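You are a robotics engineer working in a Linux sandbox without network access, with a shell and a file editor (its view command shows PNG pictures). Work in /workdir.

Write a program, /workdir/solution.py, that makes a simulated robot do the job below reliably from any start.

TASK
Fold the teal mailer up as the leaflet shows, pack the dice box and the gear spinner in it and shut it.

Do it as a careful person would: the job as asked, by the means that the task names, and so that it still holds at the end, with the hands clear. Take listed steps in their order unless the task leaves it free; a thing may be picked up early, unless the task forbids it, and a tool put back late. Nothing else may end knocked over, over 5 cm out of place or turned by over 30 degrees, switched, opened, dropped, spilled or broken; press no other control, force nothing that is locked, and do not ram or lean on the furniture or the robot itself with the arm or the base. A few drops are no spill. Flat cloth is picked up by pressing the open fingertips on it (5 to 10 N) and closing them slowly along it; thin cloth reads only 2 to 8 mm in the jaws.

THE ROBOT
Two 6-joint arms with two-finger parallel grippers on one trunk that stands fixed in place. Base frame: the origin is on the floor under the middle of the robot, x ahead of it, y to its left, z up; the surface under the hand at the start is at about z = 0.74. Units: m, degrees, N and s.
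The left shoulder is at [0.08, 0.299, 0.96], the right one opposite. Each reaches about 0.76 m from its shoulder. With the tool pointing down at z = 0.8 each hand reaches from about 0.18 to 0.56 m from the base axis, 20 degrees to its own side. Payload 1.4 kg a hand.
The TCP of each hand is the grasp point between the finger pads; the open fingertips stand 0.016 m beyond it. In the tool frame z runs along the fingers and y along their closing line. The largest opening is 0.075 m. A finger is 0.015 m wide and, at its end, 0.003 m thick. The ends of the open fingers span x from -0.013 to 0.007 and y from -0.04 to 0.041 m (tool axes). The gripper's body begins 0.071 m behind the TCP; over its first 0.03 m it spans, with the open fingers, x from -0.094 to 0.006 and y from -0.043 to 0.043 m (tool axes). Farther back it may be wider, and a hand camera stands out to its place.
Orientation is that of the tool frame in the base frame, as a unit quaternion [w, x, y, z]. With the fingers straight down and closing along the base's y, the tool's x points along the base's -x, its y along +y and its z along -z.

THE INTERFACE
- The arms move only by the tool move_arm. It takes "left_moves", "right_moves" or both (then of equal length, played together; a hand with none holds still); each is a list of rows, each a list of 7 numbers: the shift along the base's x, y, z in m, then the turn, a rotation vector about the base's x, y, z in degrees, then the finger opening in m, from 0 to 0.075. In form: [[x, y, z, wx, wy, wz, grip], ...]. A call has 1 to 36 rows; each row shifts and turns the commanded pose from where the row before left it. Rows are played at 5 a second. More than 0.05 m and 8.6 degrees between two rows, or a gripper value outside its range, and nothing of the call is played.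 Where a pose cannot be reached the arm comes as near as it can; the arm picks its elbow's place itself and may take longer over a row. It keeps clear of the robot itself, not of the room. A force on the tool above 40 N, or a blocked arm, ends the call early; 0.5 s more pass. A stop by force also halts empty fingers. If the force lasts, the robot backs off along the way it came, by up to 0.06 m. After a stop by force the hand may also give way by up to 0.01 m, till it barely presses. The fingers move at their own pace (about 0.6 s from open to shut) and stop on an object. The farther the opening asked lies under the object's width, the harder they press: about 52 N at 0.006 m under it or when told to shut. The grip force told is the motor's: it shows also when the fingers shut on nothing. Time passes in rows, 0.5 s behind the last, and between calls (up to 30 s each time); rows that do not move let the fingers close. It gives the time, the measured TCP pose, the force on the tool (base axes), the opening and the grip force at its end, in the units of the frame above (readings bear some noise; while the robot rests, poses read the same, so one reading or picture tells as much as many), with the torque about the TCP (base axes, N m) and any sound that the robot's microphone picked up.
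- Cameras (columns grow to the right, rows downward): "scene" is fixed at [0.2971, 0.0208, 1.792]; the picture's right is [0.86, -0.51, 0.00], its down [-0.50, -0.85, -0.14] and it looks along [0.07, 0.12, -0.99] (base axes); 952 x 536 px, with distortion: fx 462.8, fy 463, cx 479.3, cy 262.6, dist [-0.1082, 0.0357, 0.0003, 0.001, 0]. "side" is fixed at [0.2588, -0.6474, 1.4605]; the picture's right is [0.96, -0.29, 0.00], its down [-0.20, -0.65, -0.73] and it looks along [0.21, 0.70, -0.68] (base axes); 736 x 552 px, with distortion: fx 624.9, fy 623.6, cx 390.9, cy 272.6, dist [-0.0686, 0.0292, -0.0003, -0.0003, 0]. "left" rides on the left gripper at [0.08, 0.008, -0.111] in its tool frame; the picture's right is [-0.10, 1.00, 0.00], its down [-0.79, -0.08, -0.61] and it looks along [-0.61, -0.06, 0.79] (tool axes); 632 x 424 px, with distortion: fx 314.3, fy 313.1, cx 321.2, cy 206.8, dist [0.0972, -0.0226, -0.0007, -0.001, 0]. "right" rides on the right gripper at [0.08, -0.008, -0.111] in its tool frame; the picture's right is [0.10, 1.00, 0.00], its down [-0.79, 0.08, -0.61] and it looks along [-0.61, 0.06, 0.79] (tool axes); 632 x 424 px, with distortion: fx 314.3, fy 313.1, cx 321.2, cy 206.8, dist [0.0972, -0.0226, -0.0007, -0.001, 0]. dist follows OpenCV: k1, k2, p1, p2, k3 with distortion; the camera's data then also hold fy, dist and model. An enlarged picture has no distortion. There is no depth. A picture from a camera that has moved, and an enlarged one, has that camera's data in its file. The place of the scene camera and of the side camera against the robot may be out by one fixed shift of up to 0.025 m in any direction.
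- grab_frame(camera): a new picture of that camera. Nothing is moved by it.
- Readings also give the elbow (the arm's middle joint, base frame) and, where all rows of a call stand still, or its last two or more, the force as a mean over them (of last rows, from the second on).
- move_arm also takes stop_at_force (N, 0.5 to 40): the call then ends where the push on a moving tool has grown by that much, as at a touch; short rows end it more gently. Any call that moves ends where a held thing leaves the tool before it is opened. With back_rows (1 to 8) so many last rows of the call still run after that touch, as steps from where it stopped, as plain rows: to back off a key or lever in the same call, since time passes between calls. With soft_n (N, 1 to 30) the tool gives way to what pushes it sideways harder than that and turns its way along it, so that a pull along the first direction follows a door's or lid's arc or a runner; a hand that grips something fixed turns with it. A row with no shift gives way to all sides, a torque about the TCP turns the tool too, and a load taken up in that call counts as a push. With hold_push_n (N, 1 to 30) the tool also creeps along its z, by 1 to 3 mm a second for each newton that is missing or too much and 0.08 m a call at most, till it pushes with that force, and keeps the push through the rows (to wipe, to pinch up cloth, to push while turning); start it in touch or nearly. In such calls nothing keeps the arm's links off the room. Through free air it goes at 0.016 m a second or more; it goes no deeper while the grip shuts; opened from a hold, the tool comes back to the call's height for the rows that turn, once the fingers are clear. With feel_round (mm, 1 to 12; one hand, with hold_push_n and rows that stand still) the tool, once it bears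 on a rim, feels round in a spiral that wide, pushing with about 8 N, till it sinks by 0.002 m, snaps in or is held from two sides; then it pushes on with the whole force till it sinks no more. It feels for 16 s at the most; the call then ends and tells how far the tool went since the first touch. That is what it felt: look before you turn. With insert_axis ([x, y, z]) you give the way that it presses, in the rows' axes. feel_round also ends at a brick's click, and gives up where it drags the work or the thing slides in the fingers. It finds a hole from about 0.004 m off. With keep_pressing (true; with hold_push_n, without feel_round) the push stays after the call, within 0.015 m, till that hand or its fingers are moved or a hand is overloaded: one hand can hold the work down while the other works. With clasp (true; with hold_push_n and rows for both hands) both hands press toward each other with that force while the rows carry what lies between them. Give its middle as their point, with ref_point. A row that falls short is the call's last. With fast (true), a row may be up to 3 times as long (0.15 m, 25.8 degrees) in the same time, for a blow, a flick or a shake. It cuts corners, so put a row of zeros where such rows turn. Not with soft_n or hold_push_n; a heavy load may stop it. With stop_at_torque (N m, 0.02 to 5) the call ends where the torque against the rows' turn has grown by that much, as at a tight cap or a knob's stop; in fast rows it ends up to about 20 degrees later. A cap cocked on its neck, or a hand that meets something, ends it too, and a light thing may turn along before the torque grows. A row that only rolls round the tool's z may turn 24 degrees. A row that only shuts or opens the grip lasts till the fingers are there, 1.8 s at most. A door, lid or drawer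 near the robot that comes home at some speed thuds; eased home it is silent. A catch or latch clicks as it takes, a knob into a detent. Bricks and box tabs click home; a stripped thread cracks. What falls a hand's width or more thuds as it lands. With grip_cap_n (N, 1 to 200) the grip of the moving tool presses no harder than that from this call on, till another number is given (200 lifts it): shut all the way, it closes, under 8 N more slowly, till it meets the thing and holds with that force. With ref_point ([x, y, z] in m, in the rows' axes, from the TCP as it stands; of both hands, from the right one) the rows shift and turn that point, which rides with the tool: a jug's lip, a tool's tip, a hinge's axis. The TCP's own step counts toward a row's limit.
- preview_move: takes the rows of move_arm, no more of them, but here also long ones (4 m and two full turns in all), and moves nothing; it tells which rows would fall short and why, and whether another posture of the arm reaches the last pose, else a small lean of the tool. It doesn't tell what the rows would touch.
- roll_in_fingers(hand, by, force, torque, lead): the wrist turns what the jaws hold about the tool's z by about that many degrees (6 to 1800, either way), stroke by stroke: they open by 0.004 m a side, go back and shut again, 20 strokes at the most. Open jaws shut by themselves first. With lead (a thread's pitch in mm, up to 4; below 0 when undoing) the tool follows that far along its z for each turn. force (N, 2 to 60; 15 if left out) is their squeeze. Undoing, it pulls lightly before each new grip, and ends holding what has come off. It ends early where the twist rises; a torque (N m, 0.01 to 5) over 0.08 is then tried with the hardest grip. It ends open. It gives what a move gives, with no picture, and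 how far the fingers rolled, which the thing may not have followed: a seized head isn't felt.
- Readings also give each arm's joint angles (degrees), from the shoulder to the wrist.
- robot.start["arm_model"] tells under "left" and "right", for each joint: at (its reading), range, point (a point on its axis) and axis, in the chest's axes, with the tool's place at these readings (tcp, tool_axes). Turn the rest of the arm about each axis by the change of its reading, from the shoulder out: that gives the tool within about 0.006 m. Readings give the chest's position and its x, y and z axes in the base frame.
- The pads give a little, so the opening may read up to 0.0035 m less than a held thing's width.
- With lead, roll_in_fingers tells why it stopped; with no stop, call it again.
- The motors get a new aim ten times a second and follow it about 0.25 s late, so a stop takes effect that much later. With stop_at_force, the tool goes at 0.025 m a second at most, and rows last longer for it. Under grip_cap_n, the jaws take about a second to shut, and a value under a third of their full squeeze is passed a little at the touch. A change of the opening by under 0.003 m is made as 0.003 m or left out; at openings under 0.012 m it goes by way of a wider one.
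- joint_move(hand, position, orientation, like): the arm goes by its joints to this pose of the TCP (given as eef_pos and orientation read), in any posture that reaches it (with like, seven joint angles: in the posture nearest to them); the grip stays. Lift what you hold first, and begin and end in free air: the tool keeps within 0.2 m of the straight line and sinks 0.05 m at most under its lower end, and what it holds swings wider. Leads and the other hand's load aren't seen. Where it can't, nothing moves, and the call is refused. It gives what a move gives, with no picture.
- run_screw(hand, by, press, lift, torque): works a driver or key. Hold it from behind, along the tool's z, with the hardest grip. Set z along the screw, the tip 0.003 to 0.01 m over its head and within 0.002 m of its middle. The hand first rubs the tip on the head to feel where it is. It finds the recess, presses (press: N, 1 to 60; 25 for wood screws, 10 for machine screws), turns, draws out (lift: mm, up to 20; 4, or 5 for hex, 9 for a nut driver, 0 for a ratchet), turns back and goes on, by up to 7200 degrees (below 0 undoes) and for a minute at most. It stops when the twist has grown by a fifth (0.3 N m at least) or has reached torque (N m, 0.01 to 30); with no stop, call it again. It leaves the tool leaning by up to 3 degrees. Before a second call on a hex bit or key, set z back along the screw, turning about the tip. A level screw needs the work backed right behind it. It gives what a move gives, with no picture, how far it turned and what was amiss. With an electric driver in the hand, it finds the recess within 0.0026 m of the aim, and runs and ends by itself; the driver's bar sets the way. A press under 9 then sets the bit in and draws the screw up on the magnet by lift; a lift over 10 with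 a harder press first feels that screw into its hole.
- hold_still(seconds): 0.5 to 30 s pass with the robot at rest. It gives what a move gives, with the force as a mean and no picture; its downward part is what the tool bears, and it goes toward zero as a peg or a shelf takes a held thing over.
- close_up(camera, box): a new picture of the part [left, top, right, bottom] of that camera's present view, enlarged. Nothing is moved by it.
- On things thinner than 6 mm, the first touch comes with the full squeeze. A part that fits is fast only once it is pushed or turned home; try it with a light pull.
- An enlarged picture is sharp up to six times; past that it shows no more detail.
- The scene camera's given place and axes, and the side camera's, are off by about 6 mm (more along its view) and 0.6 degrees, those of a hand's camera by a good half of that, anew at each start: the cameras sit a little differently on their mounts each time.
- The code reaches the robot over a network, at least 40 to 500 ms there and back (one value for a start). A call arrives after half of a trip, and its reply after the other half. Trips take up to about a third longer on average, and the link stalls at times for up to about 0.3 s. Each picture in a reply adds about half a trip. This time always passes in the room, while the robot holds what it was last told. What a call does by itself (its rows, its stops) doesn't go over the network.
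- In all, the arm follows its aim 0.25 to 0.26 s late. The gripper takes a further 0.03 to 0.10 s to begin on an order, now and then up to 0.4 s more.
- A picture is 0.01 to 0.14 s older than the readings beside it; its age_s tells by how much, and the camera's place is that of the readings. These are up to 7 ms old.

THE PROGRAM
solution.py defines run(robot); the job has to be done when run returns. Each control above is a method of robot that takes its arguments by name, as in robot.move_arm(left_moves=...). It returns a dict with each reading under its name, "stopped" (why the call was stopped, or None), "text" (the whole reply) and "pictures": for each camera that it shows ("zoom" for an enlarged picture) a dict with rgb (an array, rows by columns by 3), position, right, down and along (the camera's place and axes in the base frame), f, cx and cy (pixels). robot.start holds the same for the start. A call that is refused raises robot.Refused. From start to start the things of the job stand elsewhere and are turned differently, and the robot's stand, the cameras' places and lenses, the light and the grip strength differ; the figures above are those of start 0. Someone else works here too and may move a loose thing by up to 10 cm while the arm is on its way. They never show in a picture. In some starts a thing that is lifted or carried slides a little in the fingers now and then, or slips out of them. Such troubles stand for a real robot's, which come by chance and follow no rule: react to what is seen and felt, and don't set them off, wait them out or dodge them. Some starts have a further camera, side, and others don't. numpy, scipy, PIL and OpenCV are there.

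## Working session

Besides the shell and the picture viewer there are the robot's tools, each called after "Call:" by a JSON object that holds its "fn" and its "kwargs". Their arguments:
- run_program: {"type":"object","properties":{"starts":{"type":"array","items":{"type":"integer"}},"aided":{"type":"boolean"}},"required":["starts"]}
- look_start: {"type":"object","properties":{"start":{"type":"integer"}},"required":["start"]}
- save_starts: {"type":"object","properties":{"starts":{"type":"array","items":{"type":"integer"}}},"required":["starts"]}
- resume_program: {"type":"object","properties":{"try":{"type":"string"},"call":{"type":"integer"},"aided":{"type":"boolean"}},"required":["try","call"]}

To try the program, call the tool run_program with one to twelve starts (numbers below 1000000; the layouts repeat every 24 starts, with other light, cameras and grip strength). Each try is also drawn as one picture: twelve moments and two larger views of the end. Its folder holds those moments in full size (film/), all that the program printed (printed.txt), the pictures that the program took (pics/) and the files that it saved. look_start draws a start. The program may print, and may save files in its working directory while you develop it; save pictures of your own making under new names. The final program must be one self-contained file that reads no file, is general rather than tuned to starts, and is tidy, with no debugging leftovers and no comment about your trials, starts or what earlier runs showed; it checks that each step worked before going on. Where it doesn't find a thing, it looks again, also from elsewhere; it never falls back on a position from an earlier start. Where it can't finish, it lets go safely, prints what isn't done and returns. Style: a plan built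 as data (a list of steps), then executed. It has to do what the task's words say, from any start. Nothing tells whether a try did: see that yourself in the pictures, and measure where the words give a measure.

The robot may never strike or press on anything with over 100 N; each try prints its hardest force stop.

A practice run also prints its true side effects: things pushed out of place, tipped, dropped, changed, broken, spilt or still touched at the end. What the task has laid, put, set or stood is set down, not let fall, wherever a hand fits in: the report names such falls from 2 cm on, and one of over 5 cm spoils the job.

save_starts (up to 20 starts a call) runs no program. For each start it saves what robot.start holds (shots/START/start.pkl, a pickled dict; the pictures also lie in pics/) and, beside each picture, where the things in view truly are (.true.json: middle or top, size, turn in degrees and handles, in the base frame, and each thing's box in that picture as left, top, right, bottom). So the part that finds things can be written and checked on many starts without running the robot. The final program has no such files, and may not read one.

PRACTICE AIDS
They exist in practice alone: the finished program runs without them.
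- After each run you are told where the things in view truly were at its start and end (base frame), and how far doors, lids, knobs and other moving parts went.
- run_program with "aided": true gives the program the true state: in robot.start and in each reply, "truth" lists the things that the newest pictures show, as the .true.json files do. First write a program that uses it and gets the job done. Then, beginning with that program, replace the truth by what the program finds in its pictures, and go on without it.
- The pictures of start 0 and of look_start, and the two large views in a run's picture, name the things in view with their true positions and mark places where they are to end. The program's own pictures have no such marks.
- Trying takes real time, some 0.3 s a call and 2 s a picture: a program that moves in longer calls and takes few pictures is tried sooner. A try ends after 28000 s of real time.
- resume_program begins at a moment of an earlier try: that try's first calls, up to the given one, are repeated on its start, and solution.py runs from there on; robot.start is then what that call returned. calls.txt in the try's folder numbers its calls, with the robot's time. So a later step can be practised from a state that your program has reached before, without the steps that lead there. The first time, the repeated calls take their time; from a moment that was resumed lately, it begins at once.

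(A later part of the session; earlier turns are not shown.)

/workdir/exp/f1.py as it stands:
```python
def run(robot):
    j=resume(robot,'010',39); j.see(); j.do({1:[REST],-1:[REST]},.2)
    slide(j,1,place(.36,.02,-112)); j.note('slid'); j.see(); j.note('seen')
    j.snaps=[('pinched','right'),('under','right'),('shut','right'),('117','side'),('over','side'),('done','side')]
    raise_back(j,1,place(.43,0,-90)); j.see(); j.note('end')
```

```bash
cd /workdir && wc -l dev/*.py exp/f1.py && cat mk.sh mont.py
```

```text
  467 dev/core.py
   80 dev/dbg.py
  125 dev/dbg_old.py
   52 dev/job.py
   25 dev/kin.py
   39 dev/lib0.py
   26 dev/lib1.py
   49 dev/model.py
   25 dev/off.py
  144 dev/sim.py
   84 dev/steps.py
   58 dev/vis0.py
    5 exp/f1.py
 1179 total
cat dev/core.py dev/model.py dev/job.py dev/steps.py dev/dbg.py exp/$1.py > solution.py
import sys,glob,cv2,numpy as np
d=sorted(glob.glob('runs/*'))[-1] if len(sys.argv)<2 or sys.argv[1]=='-' else glob.glob('runs/'+sys.argv[1]+'*')[0]
fs=sorted(glob.glob(d+'/s[0-9]*.png'))
if len(sys.argv)>2: fs=[f for f in fs if int(f.split('/s')[-1][:-4]) in eval(sys.argv[2])]
if not fs: print(d); sys.exit()
n=len(fs); cols=1 if n==1 else 2 if n<=4 else 3 if n<=9 else 4; w={1:800,2:640,3:500,4:400}[cols]; h=w*3//4
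ims=[]
for f in fs:
    im=cv2.imread(f); H,W=im.shape[:2]
    if W>H*4/3: x=int((W-H*4/3)/2); im=im[:,x:W-x]
    im=cv2.resize(im,(w,h),interpolation=cv2.INTER_AREA); im=(255*(im/255.)**0.8).astype('u1'); cv2.putText(im,f.split('/')[-1][:-4],(5,20),0,0.7,(0,0,255),2); ims.append(im)
while len(ims)%cols: ims.append(ims[0]*0)
cv2.imwrite('tmp/a.png',np.vstack([np.hstack(ims[i:i+cols]) for i in range(0,len(ims),cols)])); print(d)
```

```bash
cd /workdir && cat dev/core.py
```

```text
import cv2
import numpy as np
from scipy.spatial.transform import Rotation

MM = 0.001
TABLE = 0.74
SIDES = ("left", "right")
JOINTS = [0, 1, 3, 4, 5, 6]


def turn(vector):
    """Rotation matrix of a rotation vector in degrees."""
    return Rotation.from_rotvec(np.radians(np.asarray(vector, float))).as_matrix()


def turn_of(matrix):
    """Rotation vector in degrees of a rotation matrix."""
    return np.degrees(Rotation.from_matrix(matrix).as_rotvec())


def frame(rotation=None, place=(0, 0, 0)):
    T = np.eye(4)
    if rotation is not None:
        T[:3, :3] = rotation
    T[:3, 3] = place
    return T


def inverse(T):
    return frame(T[:3, :3].T, -T[:3, :3].T @ T[:3, 3])


def apply(T, points):
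    return np.asarray(points, float) @ T[:3, :3].T + T[:3, 3]


def orthonormal(matrix):
    u, _, v = np.linalg.svd(matrix)
    return u @ v


def blend(A, B, t):
    return frame(turn(t * turn_of(B[:3, :3] @ A[:3, :3].T)) @ A[:3, :3], A[:3, 3] + t * (B[:3, 3] - A[:3, 3]))


def gap(A, B):
    """Shift (m) and turn (rad) that take pose B to pose A."""
    return np.r_[A[:3, 3] - B[:3, 3], np.radians(turn_of(A[:3, :3] @ B[:3, :3].T))]


def nudged(T, step):
    return frame(turn(np.degrees(step[3:])) @ T[:3, :3], T[:3, 3] + step[:3])


# ---------------------------------------------------------------- cameras

class View:
    """A picture with its lens and the camera's pose."""

    def __init__(self, picture):
        self.rgb = picture["rgb"]
        self.f = np.array([picture["f"], picture.get("fy", picture["f"])], float)
        self.c = np.array([picture["cx"], picture["cy"]], float)
        self.dist = np.array(picture.get("dist", np.zeros(5)), float)
        self.pose = frame(orthonormal(np.c_[picture["right"], picture["down"], picture["along"]]), picture["position"])
        self.smooth = cv2.GaussianBlur(self.rgb.astype("f4"), (0, 0), 0.7)

    def project(self, points, pose=None):
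        pose = self.pose if pose is None else pose
        d = (np.asarray(points, float) - pose[:3, 3]) @ pose[:3, :3]
        z = np.maximum(d[..., 2], 1e-3)
        x, y = d[..., 0] / z, d[..., 1] / z
        k1, k2, p1, p2, k3 = self.dist
        r2 = np.minimum(x * x + y * y, 3.0)
        k = 1 + r2 * (k1 + r2 * (k2 + r2 * k3))
        return np.stack([x * k + 2 * p1 * x * y + p2 * (r2 + 2 * x * x),
                         y * k + p1 * (r2 + 2 * y * y) + 2 * p2 * x * y], -1) * self.f + self.c

    def on_level(self, pixels, z):
        """The points at height z that these pixels show."""
        K = np.array([[self.f[0], 0, self.c[0]], [0, self.f[1], self.c[1]], [0, 0, 1]])
        xy = cv2.undistortPoints(np.asarray(pixels, float).reshape(-1, 1, 2), K, self.dist).reshape(-1, 2)
        rays = np.c_[xy, np.ones(len(xy))] @ self.pose[:3, :3].T
        return self.pose[:3, 3] + rays * ((z - self.pose[2, 3]) / rays[:, 2:])

    def sample(self, pixels, image=None):
        pixels = np.clip(pixels, -1e4, 1e4).astype("f4")
        return cv2.remap(self.smooth if image is None else image, pixels[..., 0], pixels[..., 1],
                         cv2.INTER_LINEAR, borderValue=(np.nan,) * 3)


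def tealness(rgb):
    return (rgb[..., 1] + rgb[..., 2]) / 2 - rgb[..., 0]


def edge_normals(view, points, along, outward, pose=None):
    """Pixels of edge points and the edges' outward unit normals in the picture."""
    uv = view.project(points, pose)
    t = view.project(points + along * MM, pose) - uv
    n = np.c_[-t[:, 1], t[:, 0]] / (np.linalg.norm(t, axis=1)[:, None] + 1e-9)
    side = ((view.project(points + outward * MM, pose) - uv) * n).sum(1)
    return uv, n * np.where(side < 0, -1, 1)[:, None]


def peak(score):
    """Index of each row's maximum, to a fraction, and its height."""
    i = np.arange(len(score))
    k = np.clip(score.argmax(1), 1, score.shape[1] - 2)
    a, b, c = score[i, k - 1], score[i, k], score[i, k + 1]
    part = np.where((a > 0) & (c > 0), 0.5 * (a - c) / np.minimum(a - 2 * b + c, -1e-6), 0)
    return k + np.clip(part, -1, 1), b


def pose_jacobian(view, points, normals, centre, pose=None):
    """Pixels that the points move along their normals for a shift and a turn about centre."""
    uv = view.project(points, pose)
    moves = [np.broadcast_to(e, points.shape) for e in np.eye(3)] + [np.cross(e, points - centre) for e in np.eye(3)]
    return np.stack([((view.project(points + 1e-4 * m, pose) - uv) * normals).sum(1) * 1e4 for m in moves], 1)


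FINGER_EDGES = [  # from, to (x, y beyond the pad, z in mm), number of points, outward direction
    ((5.06, 3.93, 13), (4.85, 7.29, -5), 8, (0, 1, 0)),
    ((4.99, 9.14, -13), (4.82, 19.8, -38), 10, (0, 1, 0)),
    ((1.98, 0.45, 16.17), (-5.02, 0.48, 16.14), 3, (0, -1, 0)),
    ((-10.32, 0.57, 11.98), (-21.47, 0.76, 0), 6, (0, -1, 0)),
    ((-25.09, 1.08, -4.02), (-43.5, 2.38, -24.03), 8, (0, -1, 0)),
    ((5.1, 1.0, 16.02), (5.1, 1.8, 16.02), 3, (1, 0, 1)),
]


def fit_mount(views, mount):
    """The hand camera's pose in the tool frame, from the outline of the wide open fingers."""
    points, along, outward = [], [], []
    for sign in (1, -1):
        for a, b, n, out in FINGER_EDGES:
            flip = np.array([1, sign, 1])
            points += list((np.linspace(a, b, n) + [0, 37.5, 0]) * flip * MM)
            along += [np.subtract(b, a) * flip / np.linalg.norm(np.subtract(b, a))] * n
            outward += [np.multiply(out, flip)] * n
    points, along, outward = np.array(points), np.array(along), np.array(outward, float)
    view = views[0]
    light = np.max([v.smooth.mean(2) for v in views], 0)
    prior = np.diag(1 / np.r_[[3 * MM] * 3, [np.radians(0.3)] * 3] ** 2)
    tool = frame(None, mount[:3, 3])
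    start = tool
    for reach in (22, 18, 14, 10, 8, 6, 4, 3, 3, 3):
        camera = frame(mount[:3, :3])
        local = apply(frame(tool[:3, :3], tool[:3, 3] - 2 * start[:3, 3]), np.zeros(3))
        here = (points - start[:3, 3]) @ tool[:3, :3].T + local + start[:3, 3]
        uv, n = edge_normals(view, here, along, outward, camera)
        steps = np.arange(-reach - 1, reach + 1.01, 0.5)
        profile = view.sample(uv[:, None] + steps[None, :, None] * n[:, None], light)
        k, height = peak(np.nan_to_num(profile[:, 4:] - profile[:, :-4]))
        miss = -reach + 0.5 * k
        J = pose_jacobian(view, here, n, local + start[:3, 3], camera)
        step = np.zeros(6)
        for _ in range(5):
            w = (height > 8) / (1 + ((miss - J @ step) / (reach / 6)) ** 2) / (reach / 8) ** 2
            step = np.linalg.solve(J.T @ (J * w[:, None]) + prior, J.T @ (w * miss) - prior @ gap(tool, start))
        tool = nudged(tool, step)
    seen = frame(tool[:3, :3], tool[:3, 3] - start[:3, 3] - tool[:3, :3] @ start[:3, 3])
    return inverse(seen) @ frame(mount[:3, :3]), float(np.median(np.abs(miss)))


# ---------------------------------------------------------------- the flat blank

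HALF_OUTLINE = [
    (0, 266.2), (45.1, 266.2), (53.4, 264.6), (60.8, 259.8), (65.6, 252.4), (67.3, 244), (67.3, 212), (72.7, 212),
    (72.7, 205.1), (123.5, 186.7), (123.5, 157.3), (115.7, 145.2), (106.2, 133.5), (97.6, 125.5), (88.9, 120), (82, 117),
    (72.8, 115.3), (72.6, 112.7), (80.4, 112.5), (80.4, 110.1), (102.3, 108.7), (126.9, 94.5), (126.9, 58.8),
    (122.9, 54.8), (80.6, 54.8), (80.6, 51.9), (83.8, 51.4), (89.7, 52.9), (144.9, 52.9), (145.3, 48.6), (209.6, 45.6),
    (209.6, 10.1), (212.5, 8.1), (212.5, -8.1), (209.6, -10.1), (209.6, -45.6), (145.3, -48.6), (144.9, -52.9),
    (89.7, -52.9), (83.8, -51.4), (80.6, -51.9), (80.6, -54.8), (122.9, -54.8), (126.9, -58.8), (126.9, -94.5),
    (102.3, -108.7), (80.4, -110.1), (80.4, -112.2), (11.3, -112.2), (9.8, -107.1), (5.4, -102.6), (0, -101.2)]
OUTLINE = np.array(HALF_OUTLINE + [(-x, y) for x, y in HALF_OUTLINE[-2:0:-1]]) * MM
CARD = 2.7 * MM


def outline_points():
    points, along = [], []
    for a, b in zip(OUTLINE, np.roll(OUTLINE, -1, 0)):
        length = np.linalg.norm(b - a)
        t = (b - a) / length
        for s in np.linspace(2 * MM, length - 2 * MM, int(length / (4 * MM))):
            x, y = np.abs(a + t * s) / MM
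            if not (78 < x < 129 and 50 < y < 56) and x < 210:
                points.append([*(a + t * s), CARD])
                along.append([*t, 0])
    along = np.array(along)
    return np.array(points), along, np.cross([0, 0, 1], along)


RIM = outline_points()


def fit_blank(view, pose, reaches=(30, 20, 12, 8, 5, 3, 3), level=False):
    """Fit the flat blank's pose to its outline: pose, number of edge points, their miss in pixels."""
    teal = tealness(view.smooth)
    share = teal / (view.smooth.mean(2) + 10)
    stiff = np.array([1e4, 1e4, 1e14, 1e14, 1e14, 1e3] if level else [1e4] * 3 + [1e3] * 3)
    for reach in reaches:
        points = apply(pose, RIM[0])
        uv, n = edge_normals(view, points, RIM[1] @ pose[:3, :3].T, RIM[2] @ pose[:3, :3].T)
        steps = np.arange(-reach - 3, reach + 3.01, 0.5)
        line = uv[:, None] + steps[None, :, None] * n[:, None]
        value, part = view.sample(line, teal), view.sample(line, share)
        fall = np.where((part[:, :-12] > 0.25) & (part[:, 12:] < -0.03), value[:, 4:-8] - value[:, 8:-4], -1)
        k, height = peak(np.nan_to_num(fall, nan=-1))
        good = (height > 5) & ((points - view.pose[:3, 3]) @ view.pose[:3, 2] > 0.03)
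        sight = view.pose[:3, 3] - points
        facing = (sight * (RIM[2] @ pose[:3, :3].T)).sum(1) / np.linalg.norm(sight, axis=1)
        miss = -reach + 0.5 * k - 0.57 * np.maximum(facing, 0)
        J = pose_jacobian(view, points, n, pose[:3, 3])
        step = np.zeros(6)
        for _ in range(5):
            w = good / (1 + ((miss - J @ step) / max(0.5, reach / 6)) ** 2)
            step = np.linalg.solve(J.T @ (J * w[:, None]) + np.diag(stiff), J.T @ (w * miss))
        pose = nudged(pose, step)
    left = np.abs(miss - J @ step)[good]
    return pose, int((left < 1).sum()), float(np.median(left)) if len(left) else 9.0


# ---------------------------------------------------------------- the arms

class Arm:
    """Kinematics of one arm, with what has been learnt about the errors of its readings."""

    STIFFNESS = np.array([80, 80, 80, 10, 10, 10.0])
    MASSES = (1.47, 0.98, 0.47, 0.4, 0.6)
    ERROR_MEAN = np.r_[np.zeros(6), [0.05] * 6, [0.15] * 6, -0.14, [-0.04] * 5]
    ERROR_SPREAD = np.r_[0.7, 0.7, 0.7, 2, 2, 2, 0.01, 0.08, 0.15, 0.3, 0.6, 0.6, [0.1] * 6, [0.04] * 6]
    TOOL_SPREAD = np.r_[[1.5 * MM] * 3, [np.radians(0.2)] * 3]

    def __init__(self, start, side):
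        model = start["arm_model"][side]
        chest = frame(orthonormal(np.array(start["chest axes"]).T), start["chest position"])
        self.side = side
        self.q0 = np.radians(np.array(model["at"])[JOINTS])
        self.limits = np.radians(np.array(model["range"])[JOINTS])
        self.axes = np.array(model["axis"])[JOINTS] @ chest[:3, :3].T
        self.axes /= np.linalg.norm(self.axes, axis=1)[:, None]
        self.points = apply(chest, np.array(model["point"])[JOINTS])
        self.home = chest @ frame(orthonormal(np.array(model["tool_axes"]).T), model["tcp"])
        self.cross = [np.cross(np.eye(3), a) for a in self.axes]
        self.errors = self.ERROR_MEAN.copy()
        self.tool = np.zeros(6)
        self.heading = np.zeros(6)
        self.lead = np.radians(np.outer([-1, 1], [0.17, 0.6, 0.4, 0.2, 0.35, 0.25]))
        self.q = self.q0.copy()
        self.read(start)
        self.mount = inverse(self.reading) @ View(start["pictures"][side]).pose
        self.aim = self.reading
        self.goal = self.q.copy()
        self.push = np.zeros(6)
        self.load = np.zeros(6)
        self.grip = min(start[side + "_width"], 0.075)

    def chain(self, q):
        """Tool pose, joint axes and points on them."""
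        R, t = np.eye(3), np.zeros(3)
        axes, points = np.empty((6, 3)), np.empty((6, 3))
        for i, (d, K) in enumerate(zip(q - self.q0, self.cross)):
            axes[i], points[i] = R @ self.axes[i], R @ self.points[i] + t
            R = R @ (np.eye(3) + np.sin(d) * K + (1 - np.cos(d)) * K @ K)
            t = points[i] - R @ self.points[i]
        return frame(R, t) @ self.home, axes, points

    def jacobian(self, q):
        T, axes, points = self.chain(q)
        return T, np.vstack([np.cross(axes, T[:3, 3] - points).T, axes.T])

    def features(self, q, heading):
        """What each joint's error depends on: nothing, the weight's torque, its sign, the last motion."""
        T, axes, p = self.chain(q)
        centres = np.array([(p[1] + p[2]) / 2, (p[2] + p[3]) / 2, p[4], p[5], apply(T, [-0.043, 0, -0.08])])
        torque = np.zeros(6)
        for j in range(1, 6):
            arm = (np.array(self.MASSES[j - 1:])[:, None] * (centres[j - 1:] - p[j])).sum(0)
            torque[j] = 9.81 * (axes[j, 1] * arm[0] - axes[j, 0] * arm[1])
        return np.array([np.ones(6), torque, np.tanh(torque / 0.1), heading])

    def joint_error(self, q, heading):
        return np.radians((self.features(q, heading) * self.errors.reshape(4, 6)).sum(0))

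    def true_pose(self, q, heading):
        return self.chain(q + self.joint_error(q, heading))[0] @ nudged(np.eye(4), self.tool)

    def solve(self, T, q, steps=40):
        """Joint angles near q that put the bare chain at T, and what is left over in m."""
        weight = np.array([1, 1, 1, 0.2, 0.2, 0.2])
        for _ in range(steps):
            now, J = self.jacobian(q)
            e, J = gap(T, now) * weight, J * weight[:, None]
            if np.abs(e).max() < 2e-5:
                break
            d = np.linalg.solve(J.T @ J + 1e-4 * np.eye(6), J.T @ e)
            q = np.clip(q + d * min(1, 0.4 / (np.abs(d).max() + 1e-12)), self.limits[:, 0], self.limits[:, 1])
        return q, float(np.linalg.norm(e))

    def joints_for(self, T, q, heading):
        """The joint readings at which the tool truly is at T."""
        error = self.joint_error(q, heading)
        q, left = self.solve(T @ inverse(nudged(np.eye(4), self.tool)), q + error)
        return q - self.joint_error(q - error, heading), left

    def strain(self, q, load):
        """How far the joints have to be led for the tool to exert this force and torque."""
        return self.jacobian(q)[1].T @ load / self.STIFFNESS

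    def read(self, reply):
        w, x, y, z = reply[self.side + "_orientation"]
        self.reading = frame(Rotation.from_quat([x, y, z, w]).as_matrix(), reply[self.side + "_eef_pos"])
        q = np.radians(np.array(reply[self.side + "_joint angles"])[JOINTS])
        self.heading = np.clip(self.heading + np.degrees(q - self.q) / 0.15, -1, 1)
        self.q = q
        self.force = np.array(reply[self.side + "_force"])
        self.width = reply[self.side + "_width"]

    @property
    def pose(self):
        return self.true_pose(self.q, self.heading)


def calibrate(arms, sightings, mailers):
    """Fit both arms' errors and the mailer's poses to (side, joints, heading, mailer index, tool pose on the mailer)."""
    size = 30
    n = 2 * size + 3 * len(mailers)
    spread = np.r_[np.tile(np.r_[Arm.ERROR_SPREAD, Arm.TOOL_SPREAD], 2), [0.1, 0.1, 0.3] * len(mailers)]
    noise = np.r_[[0.7 * MM] * 3, [np.radians(0.13)] * 3]
    for _ in range(4):
        now = np.r_[np.concatenate([np.r_[arms[s].errors - Arm.ERROR_MEAN, arms[s].tool] for s in SIDES]), np.zeros(n - 2 * size)]
        H, g, misses = np.diag(1 / spread ** 2), -now / spread ** 2, []
        for side, q, heading, index, seen in sightings:
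            arm, at = arms[side], size * SIDES.index(side)
            T, M = arm.true_pose(q, heading), mailers[index]
            joint = arm.jacobian(q + arm.joint_error(q, heading))[1]
            J = np.zeros((6, n))
            J[:, at:at + 24] = np.hstack([joint * np.radians(f) for f in arm.features(q, heading)])
            J[:3, at + 24:at + 27] = J[3:, at + 27:at + 30] = T[:3, :3]
            k = 2 * size + 3 * index
            J[0, k] = J[1, k + 1] = J[5, k + 2] = -1
            J[:3, k + 2] = -np.cross([0, 0, 1], T[:3, 3] - M[:3, 3])
            miss = gap(M @ seen, T)
            w = 1 / noise ** 2 / (1 + np.mean((miss / noise) ** 2) / 9) ** 0.5
            H += J.T @ (J * w[:, None])
            g += J.T @ (w * miss)
            misses.append(miss)
        step = np.linalg.solve(H, g)
        for i, side in enumerate(SIDES):
            arms[side].errors += step[size * i:size * i + 24]
            arms[side].tool += step[size * i + 24:size * i + 30]
        for i, (x, y, a) in enumerate(step[2 * size:].reshape(-1, 3)):
            mailers[i] = nudged(mailers[i], np.array([x, y, 0, 0, 0, a]))
    return np.array(misses)


class Way:
    """A waypoint: the tool's pose (None: stay), the opening, and a force to exert at a point of the tool."""

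    def __init__(self, pose=None, grip=None, force=(0, 0, 0), point=(0, 0, 0.016), rows=1):
        self.pose, self.grip, self.rows = pose, grip, rows
        self.force, self.point = np.array(force, float), np.array(point, float)


class Rig:
    """Both arms, moved by true tool poses."""

    def __init__(self, robot):
        self.robot = robot
        self.arms = {side: Arm(robot.start, side) for side in SIDES}
        self.reply = robot.start

    def call(self, name, **arguments):
        self.reply = getattr(self.robot, name)(**arguments)
        if "left_eef_pos" in self.reply:
            for arm in self.arms.values():
                arm.read(self.reply)
        return self.reply

    def look(self, camera):
        view = View(self.call("grab_frame", camera=camera)["pictures"][camera])
        if camera in SIDES:
            view.pose = self.arms[camera].pose @ self.arms[camera].mount
        return view

    def rows(self, arm, poses, grips, loads):
        """Rows through true poses; each joint is led by what its friction takes."""
        rows, q, heading = [], arm.goal, arm.heading
        for T, grip, arm.load in zip(poses, grips, loads):
            new, left = arm.joints_for(T, q, heading)
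            if left > 0.003:
                raise OutOfReach(f"the {arm.side} hand cannot reach {T[:3, 3].round(3)}")
            heading = np.clip(heading + np.degrees(new - q) / 0.15, -1, 1)
            arm.push = np.clip(arm.push + 8 * (new - q), arm.lead[0], arm.lead[1])
            q = new
            rows += self.rows_to(arm, q + arm.push + arm.strain(q, arm.load), grip)
        arm.goal = q
        return rows

    def rows_to(self, arm, q, grip):
        aim = arm.chain(np.clip(q, arm.limits[:, 0], arm.limits[:, 1]))[0]
        step = gap(aim, arm.aim)
        arm.aim, arm.grip = aim, grip
        n = int(max(np.linalg.norm(step[:3]) / 0.049, np.degrees(np.linalg.norm(step[3:])) / 8.5)) + 1
        return [[float(v) for v in (*step[:3] / n, *np.degrees(step[3:]) / n, grip)]] * n

    def play(self, rows, **options):
        n = max(len(r) for r in rows.values())
        rows = {s: r + [[0.0] * 6 + [self.arms[s].grip]] * (n - len(r)) for s, r in rows.items()}
        for i in range(0, n, 36):
            reply = self.call("move_arm", **{s + "_moves": r[i:i + 36] for s, r in rows.items()}, **options)
            if reply["stopped"] or "out of reach" in reply["text"]:
                for side in rows:
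                    arm = self.arms[side]
                    arm.aim, arm.goal, arm.push, arm.load = arm.reading, arm.q.copy(), np.zeros(6), np.zeros(6)
                return False
        return True

    def move(self, paths, speed=0.15, **options):
        """paths: for each hand a list of ways; the hands pass their waypoints together."""
        arms = {s: self.arms[s] for s in paths}
        last = {s: (a.true_pose(a.goal, a.heading), a.grip, a.load) for s, a in arms.items()}
        poses, grips, loads = ({s: [] for s in paths} for _ in range(3))
        for i in range(max(len(p) for p in paths.values())):
            ends, pivots, n = {}, {}, 1
            for s, path in paths.items():
                way = path[min(i, len(path) - 1)]
                T = last[s][0] if way.pose is None else way.pose
                load = np.r_[way.force, np.cross(T[:3, :3] @ way.point, way.force)]
                ends[s], pivots[s] = (T, last[s][1] if way.grip is None else way.grip, load), frame(None, way.point)
                step = gap(T @ pivots[s], last[s][0] @ pivots[s])
                length, angle = np.linalg.norm(step[:3]), np.linalg.norm(step[3:])
                n = max(n, way.rows, int(max(length, 0.12 * angle) / (speed / 5) + 0.999), int(np.degrees(angle) / 7.5) + 1)
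            for s, pivot in pivots.items():
                poses[s] += [blend(last[s][0] @ pivot, ends[s][0] @ pivot, k / n) @ inverse(pivot) for k in range(1, n + 1)]
                grips[s] += [ends[s][1]] * n
                loads[s] += list(np.linspace(last[s][2], ends[s][2], n + 1)[1:])
            last = ends
        return self.play({s: self.rows(arms[s], poses[s], grips[s], loads[s]) for s in paths}, **options)

    def settle(self, sides, within=1.0 * MM, tries=3):
        """In free air: bring the hands to their goals against the joints' friction."""
        for _ in range(tries):
            rows = {}
            for side in sides:
                arm = self.arms[side]
                miss = arm.goal - arm.q
                J = arm.jacobian(arm.q)[1]
                if np.linalg.norm(J[:3] @ miss) < within and np.abs(miss).max() < np.radians(0.6):
                    continue
                held = arm.push + miss
                width = arm.lead[1] - arm.lead[0]
                for j in range(6):
                    way = int(arm.heading[j] > 0)
                    if abs(arm.heading[j]) > 0.99 and abs(arm.push[j] - arm.lead[way, j]) < 1e-4:
                        arm.lead[way, j] = held[j]
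                        arm.lead[1 - way, j] = held[j] + (width[j] if way == 0 else -width[j])
                    if abs(miss[j]) > np.radians(0.08):
                        arm.push[j] = arm.lead[int(miss[j] > 0), j]
                rows[side] = self.rows_to(arm, arm.goal + arm.push, arm.grip)
            if not rows:
                return
            self.play(rows)


class OutOfReach(Exception):
    pass
```

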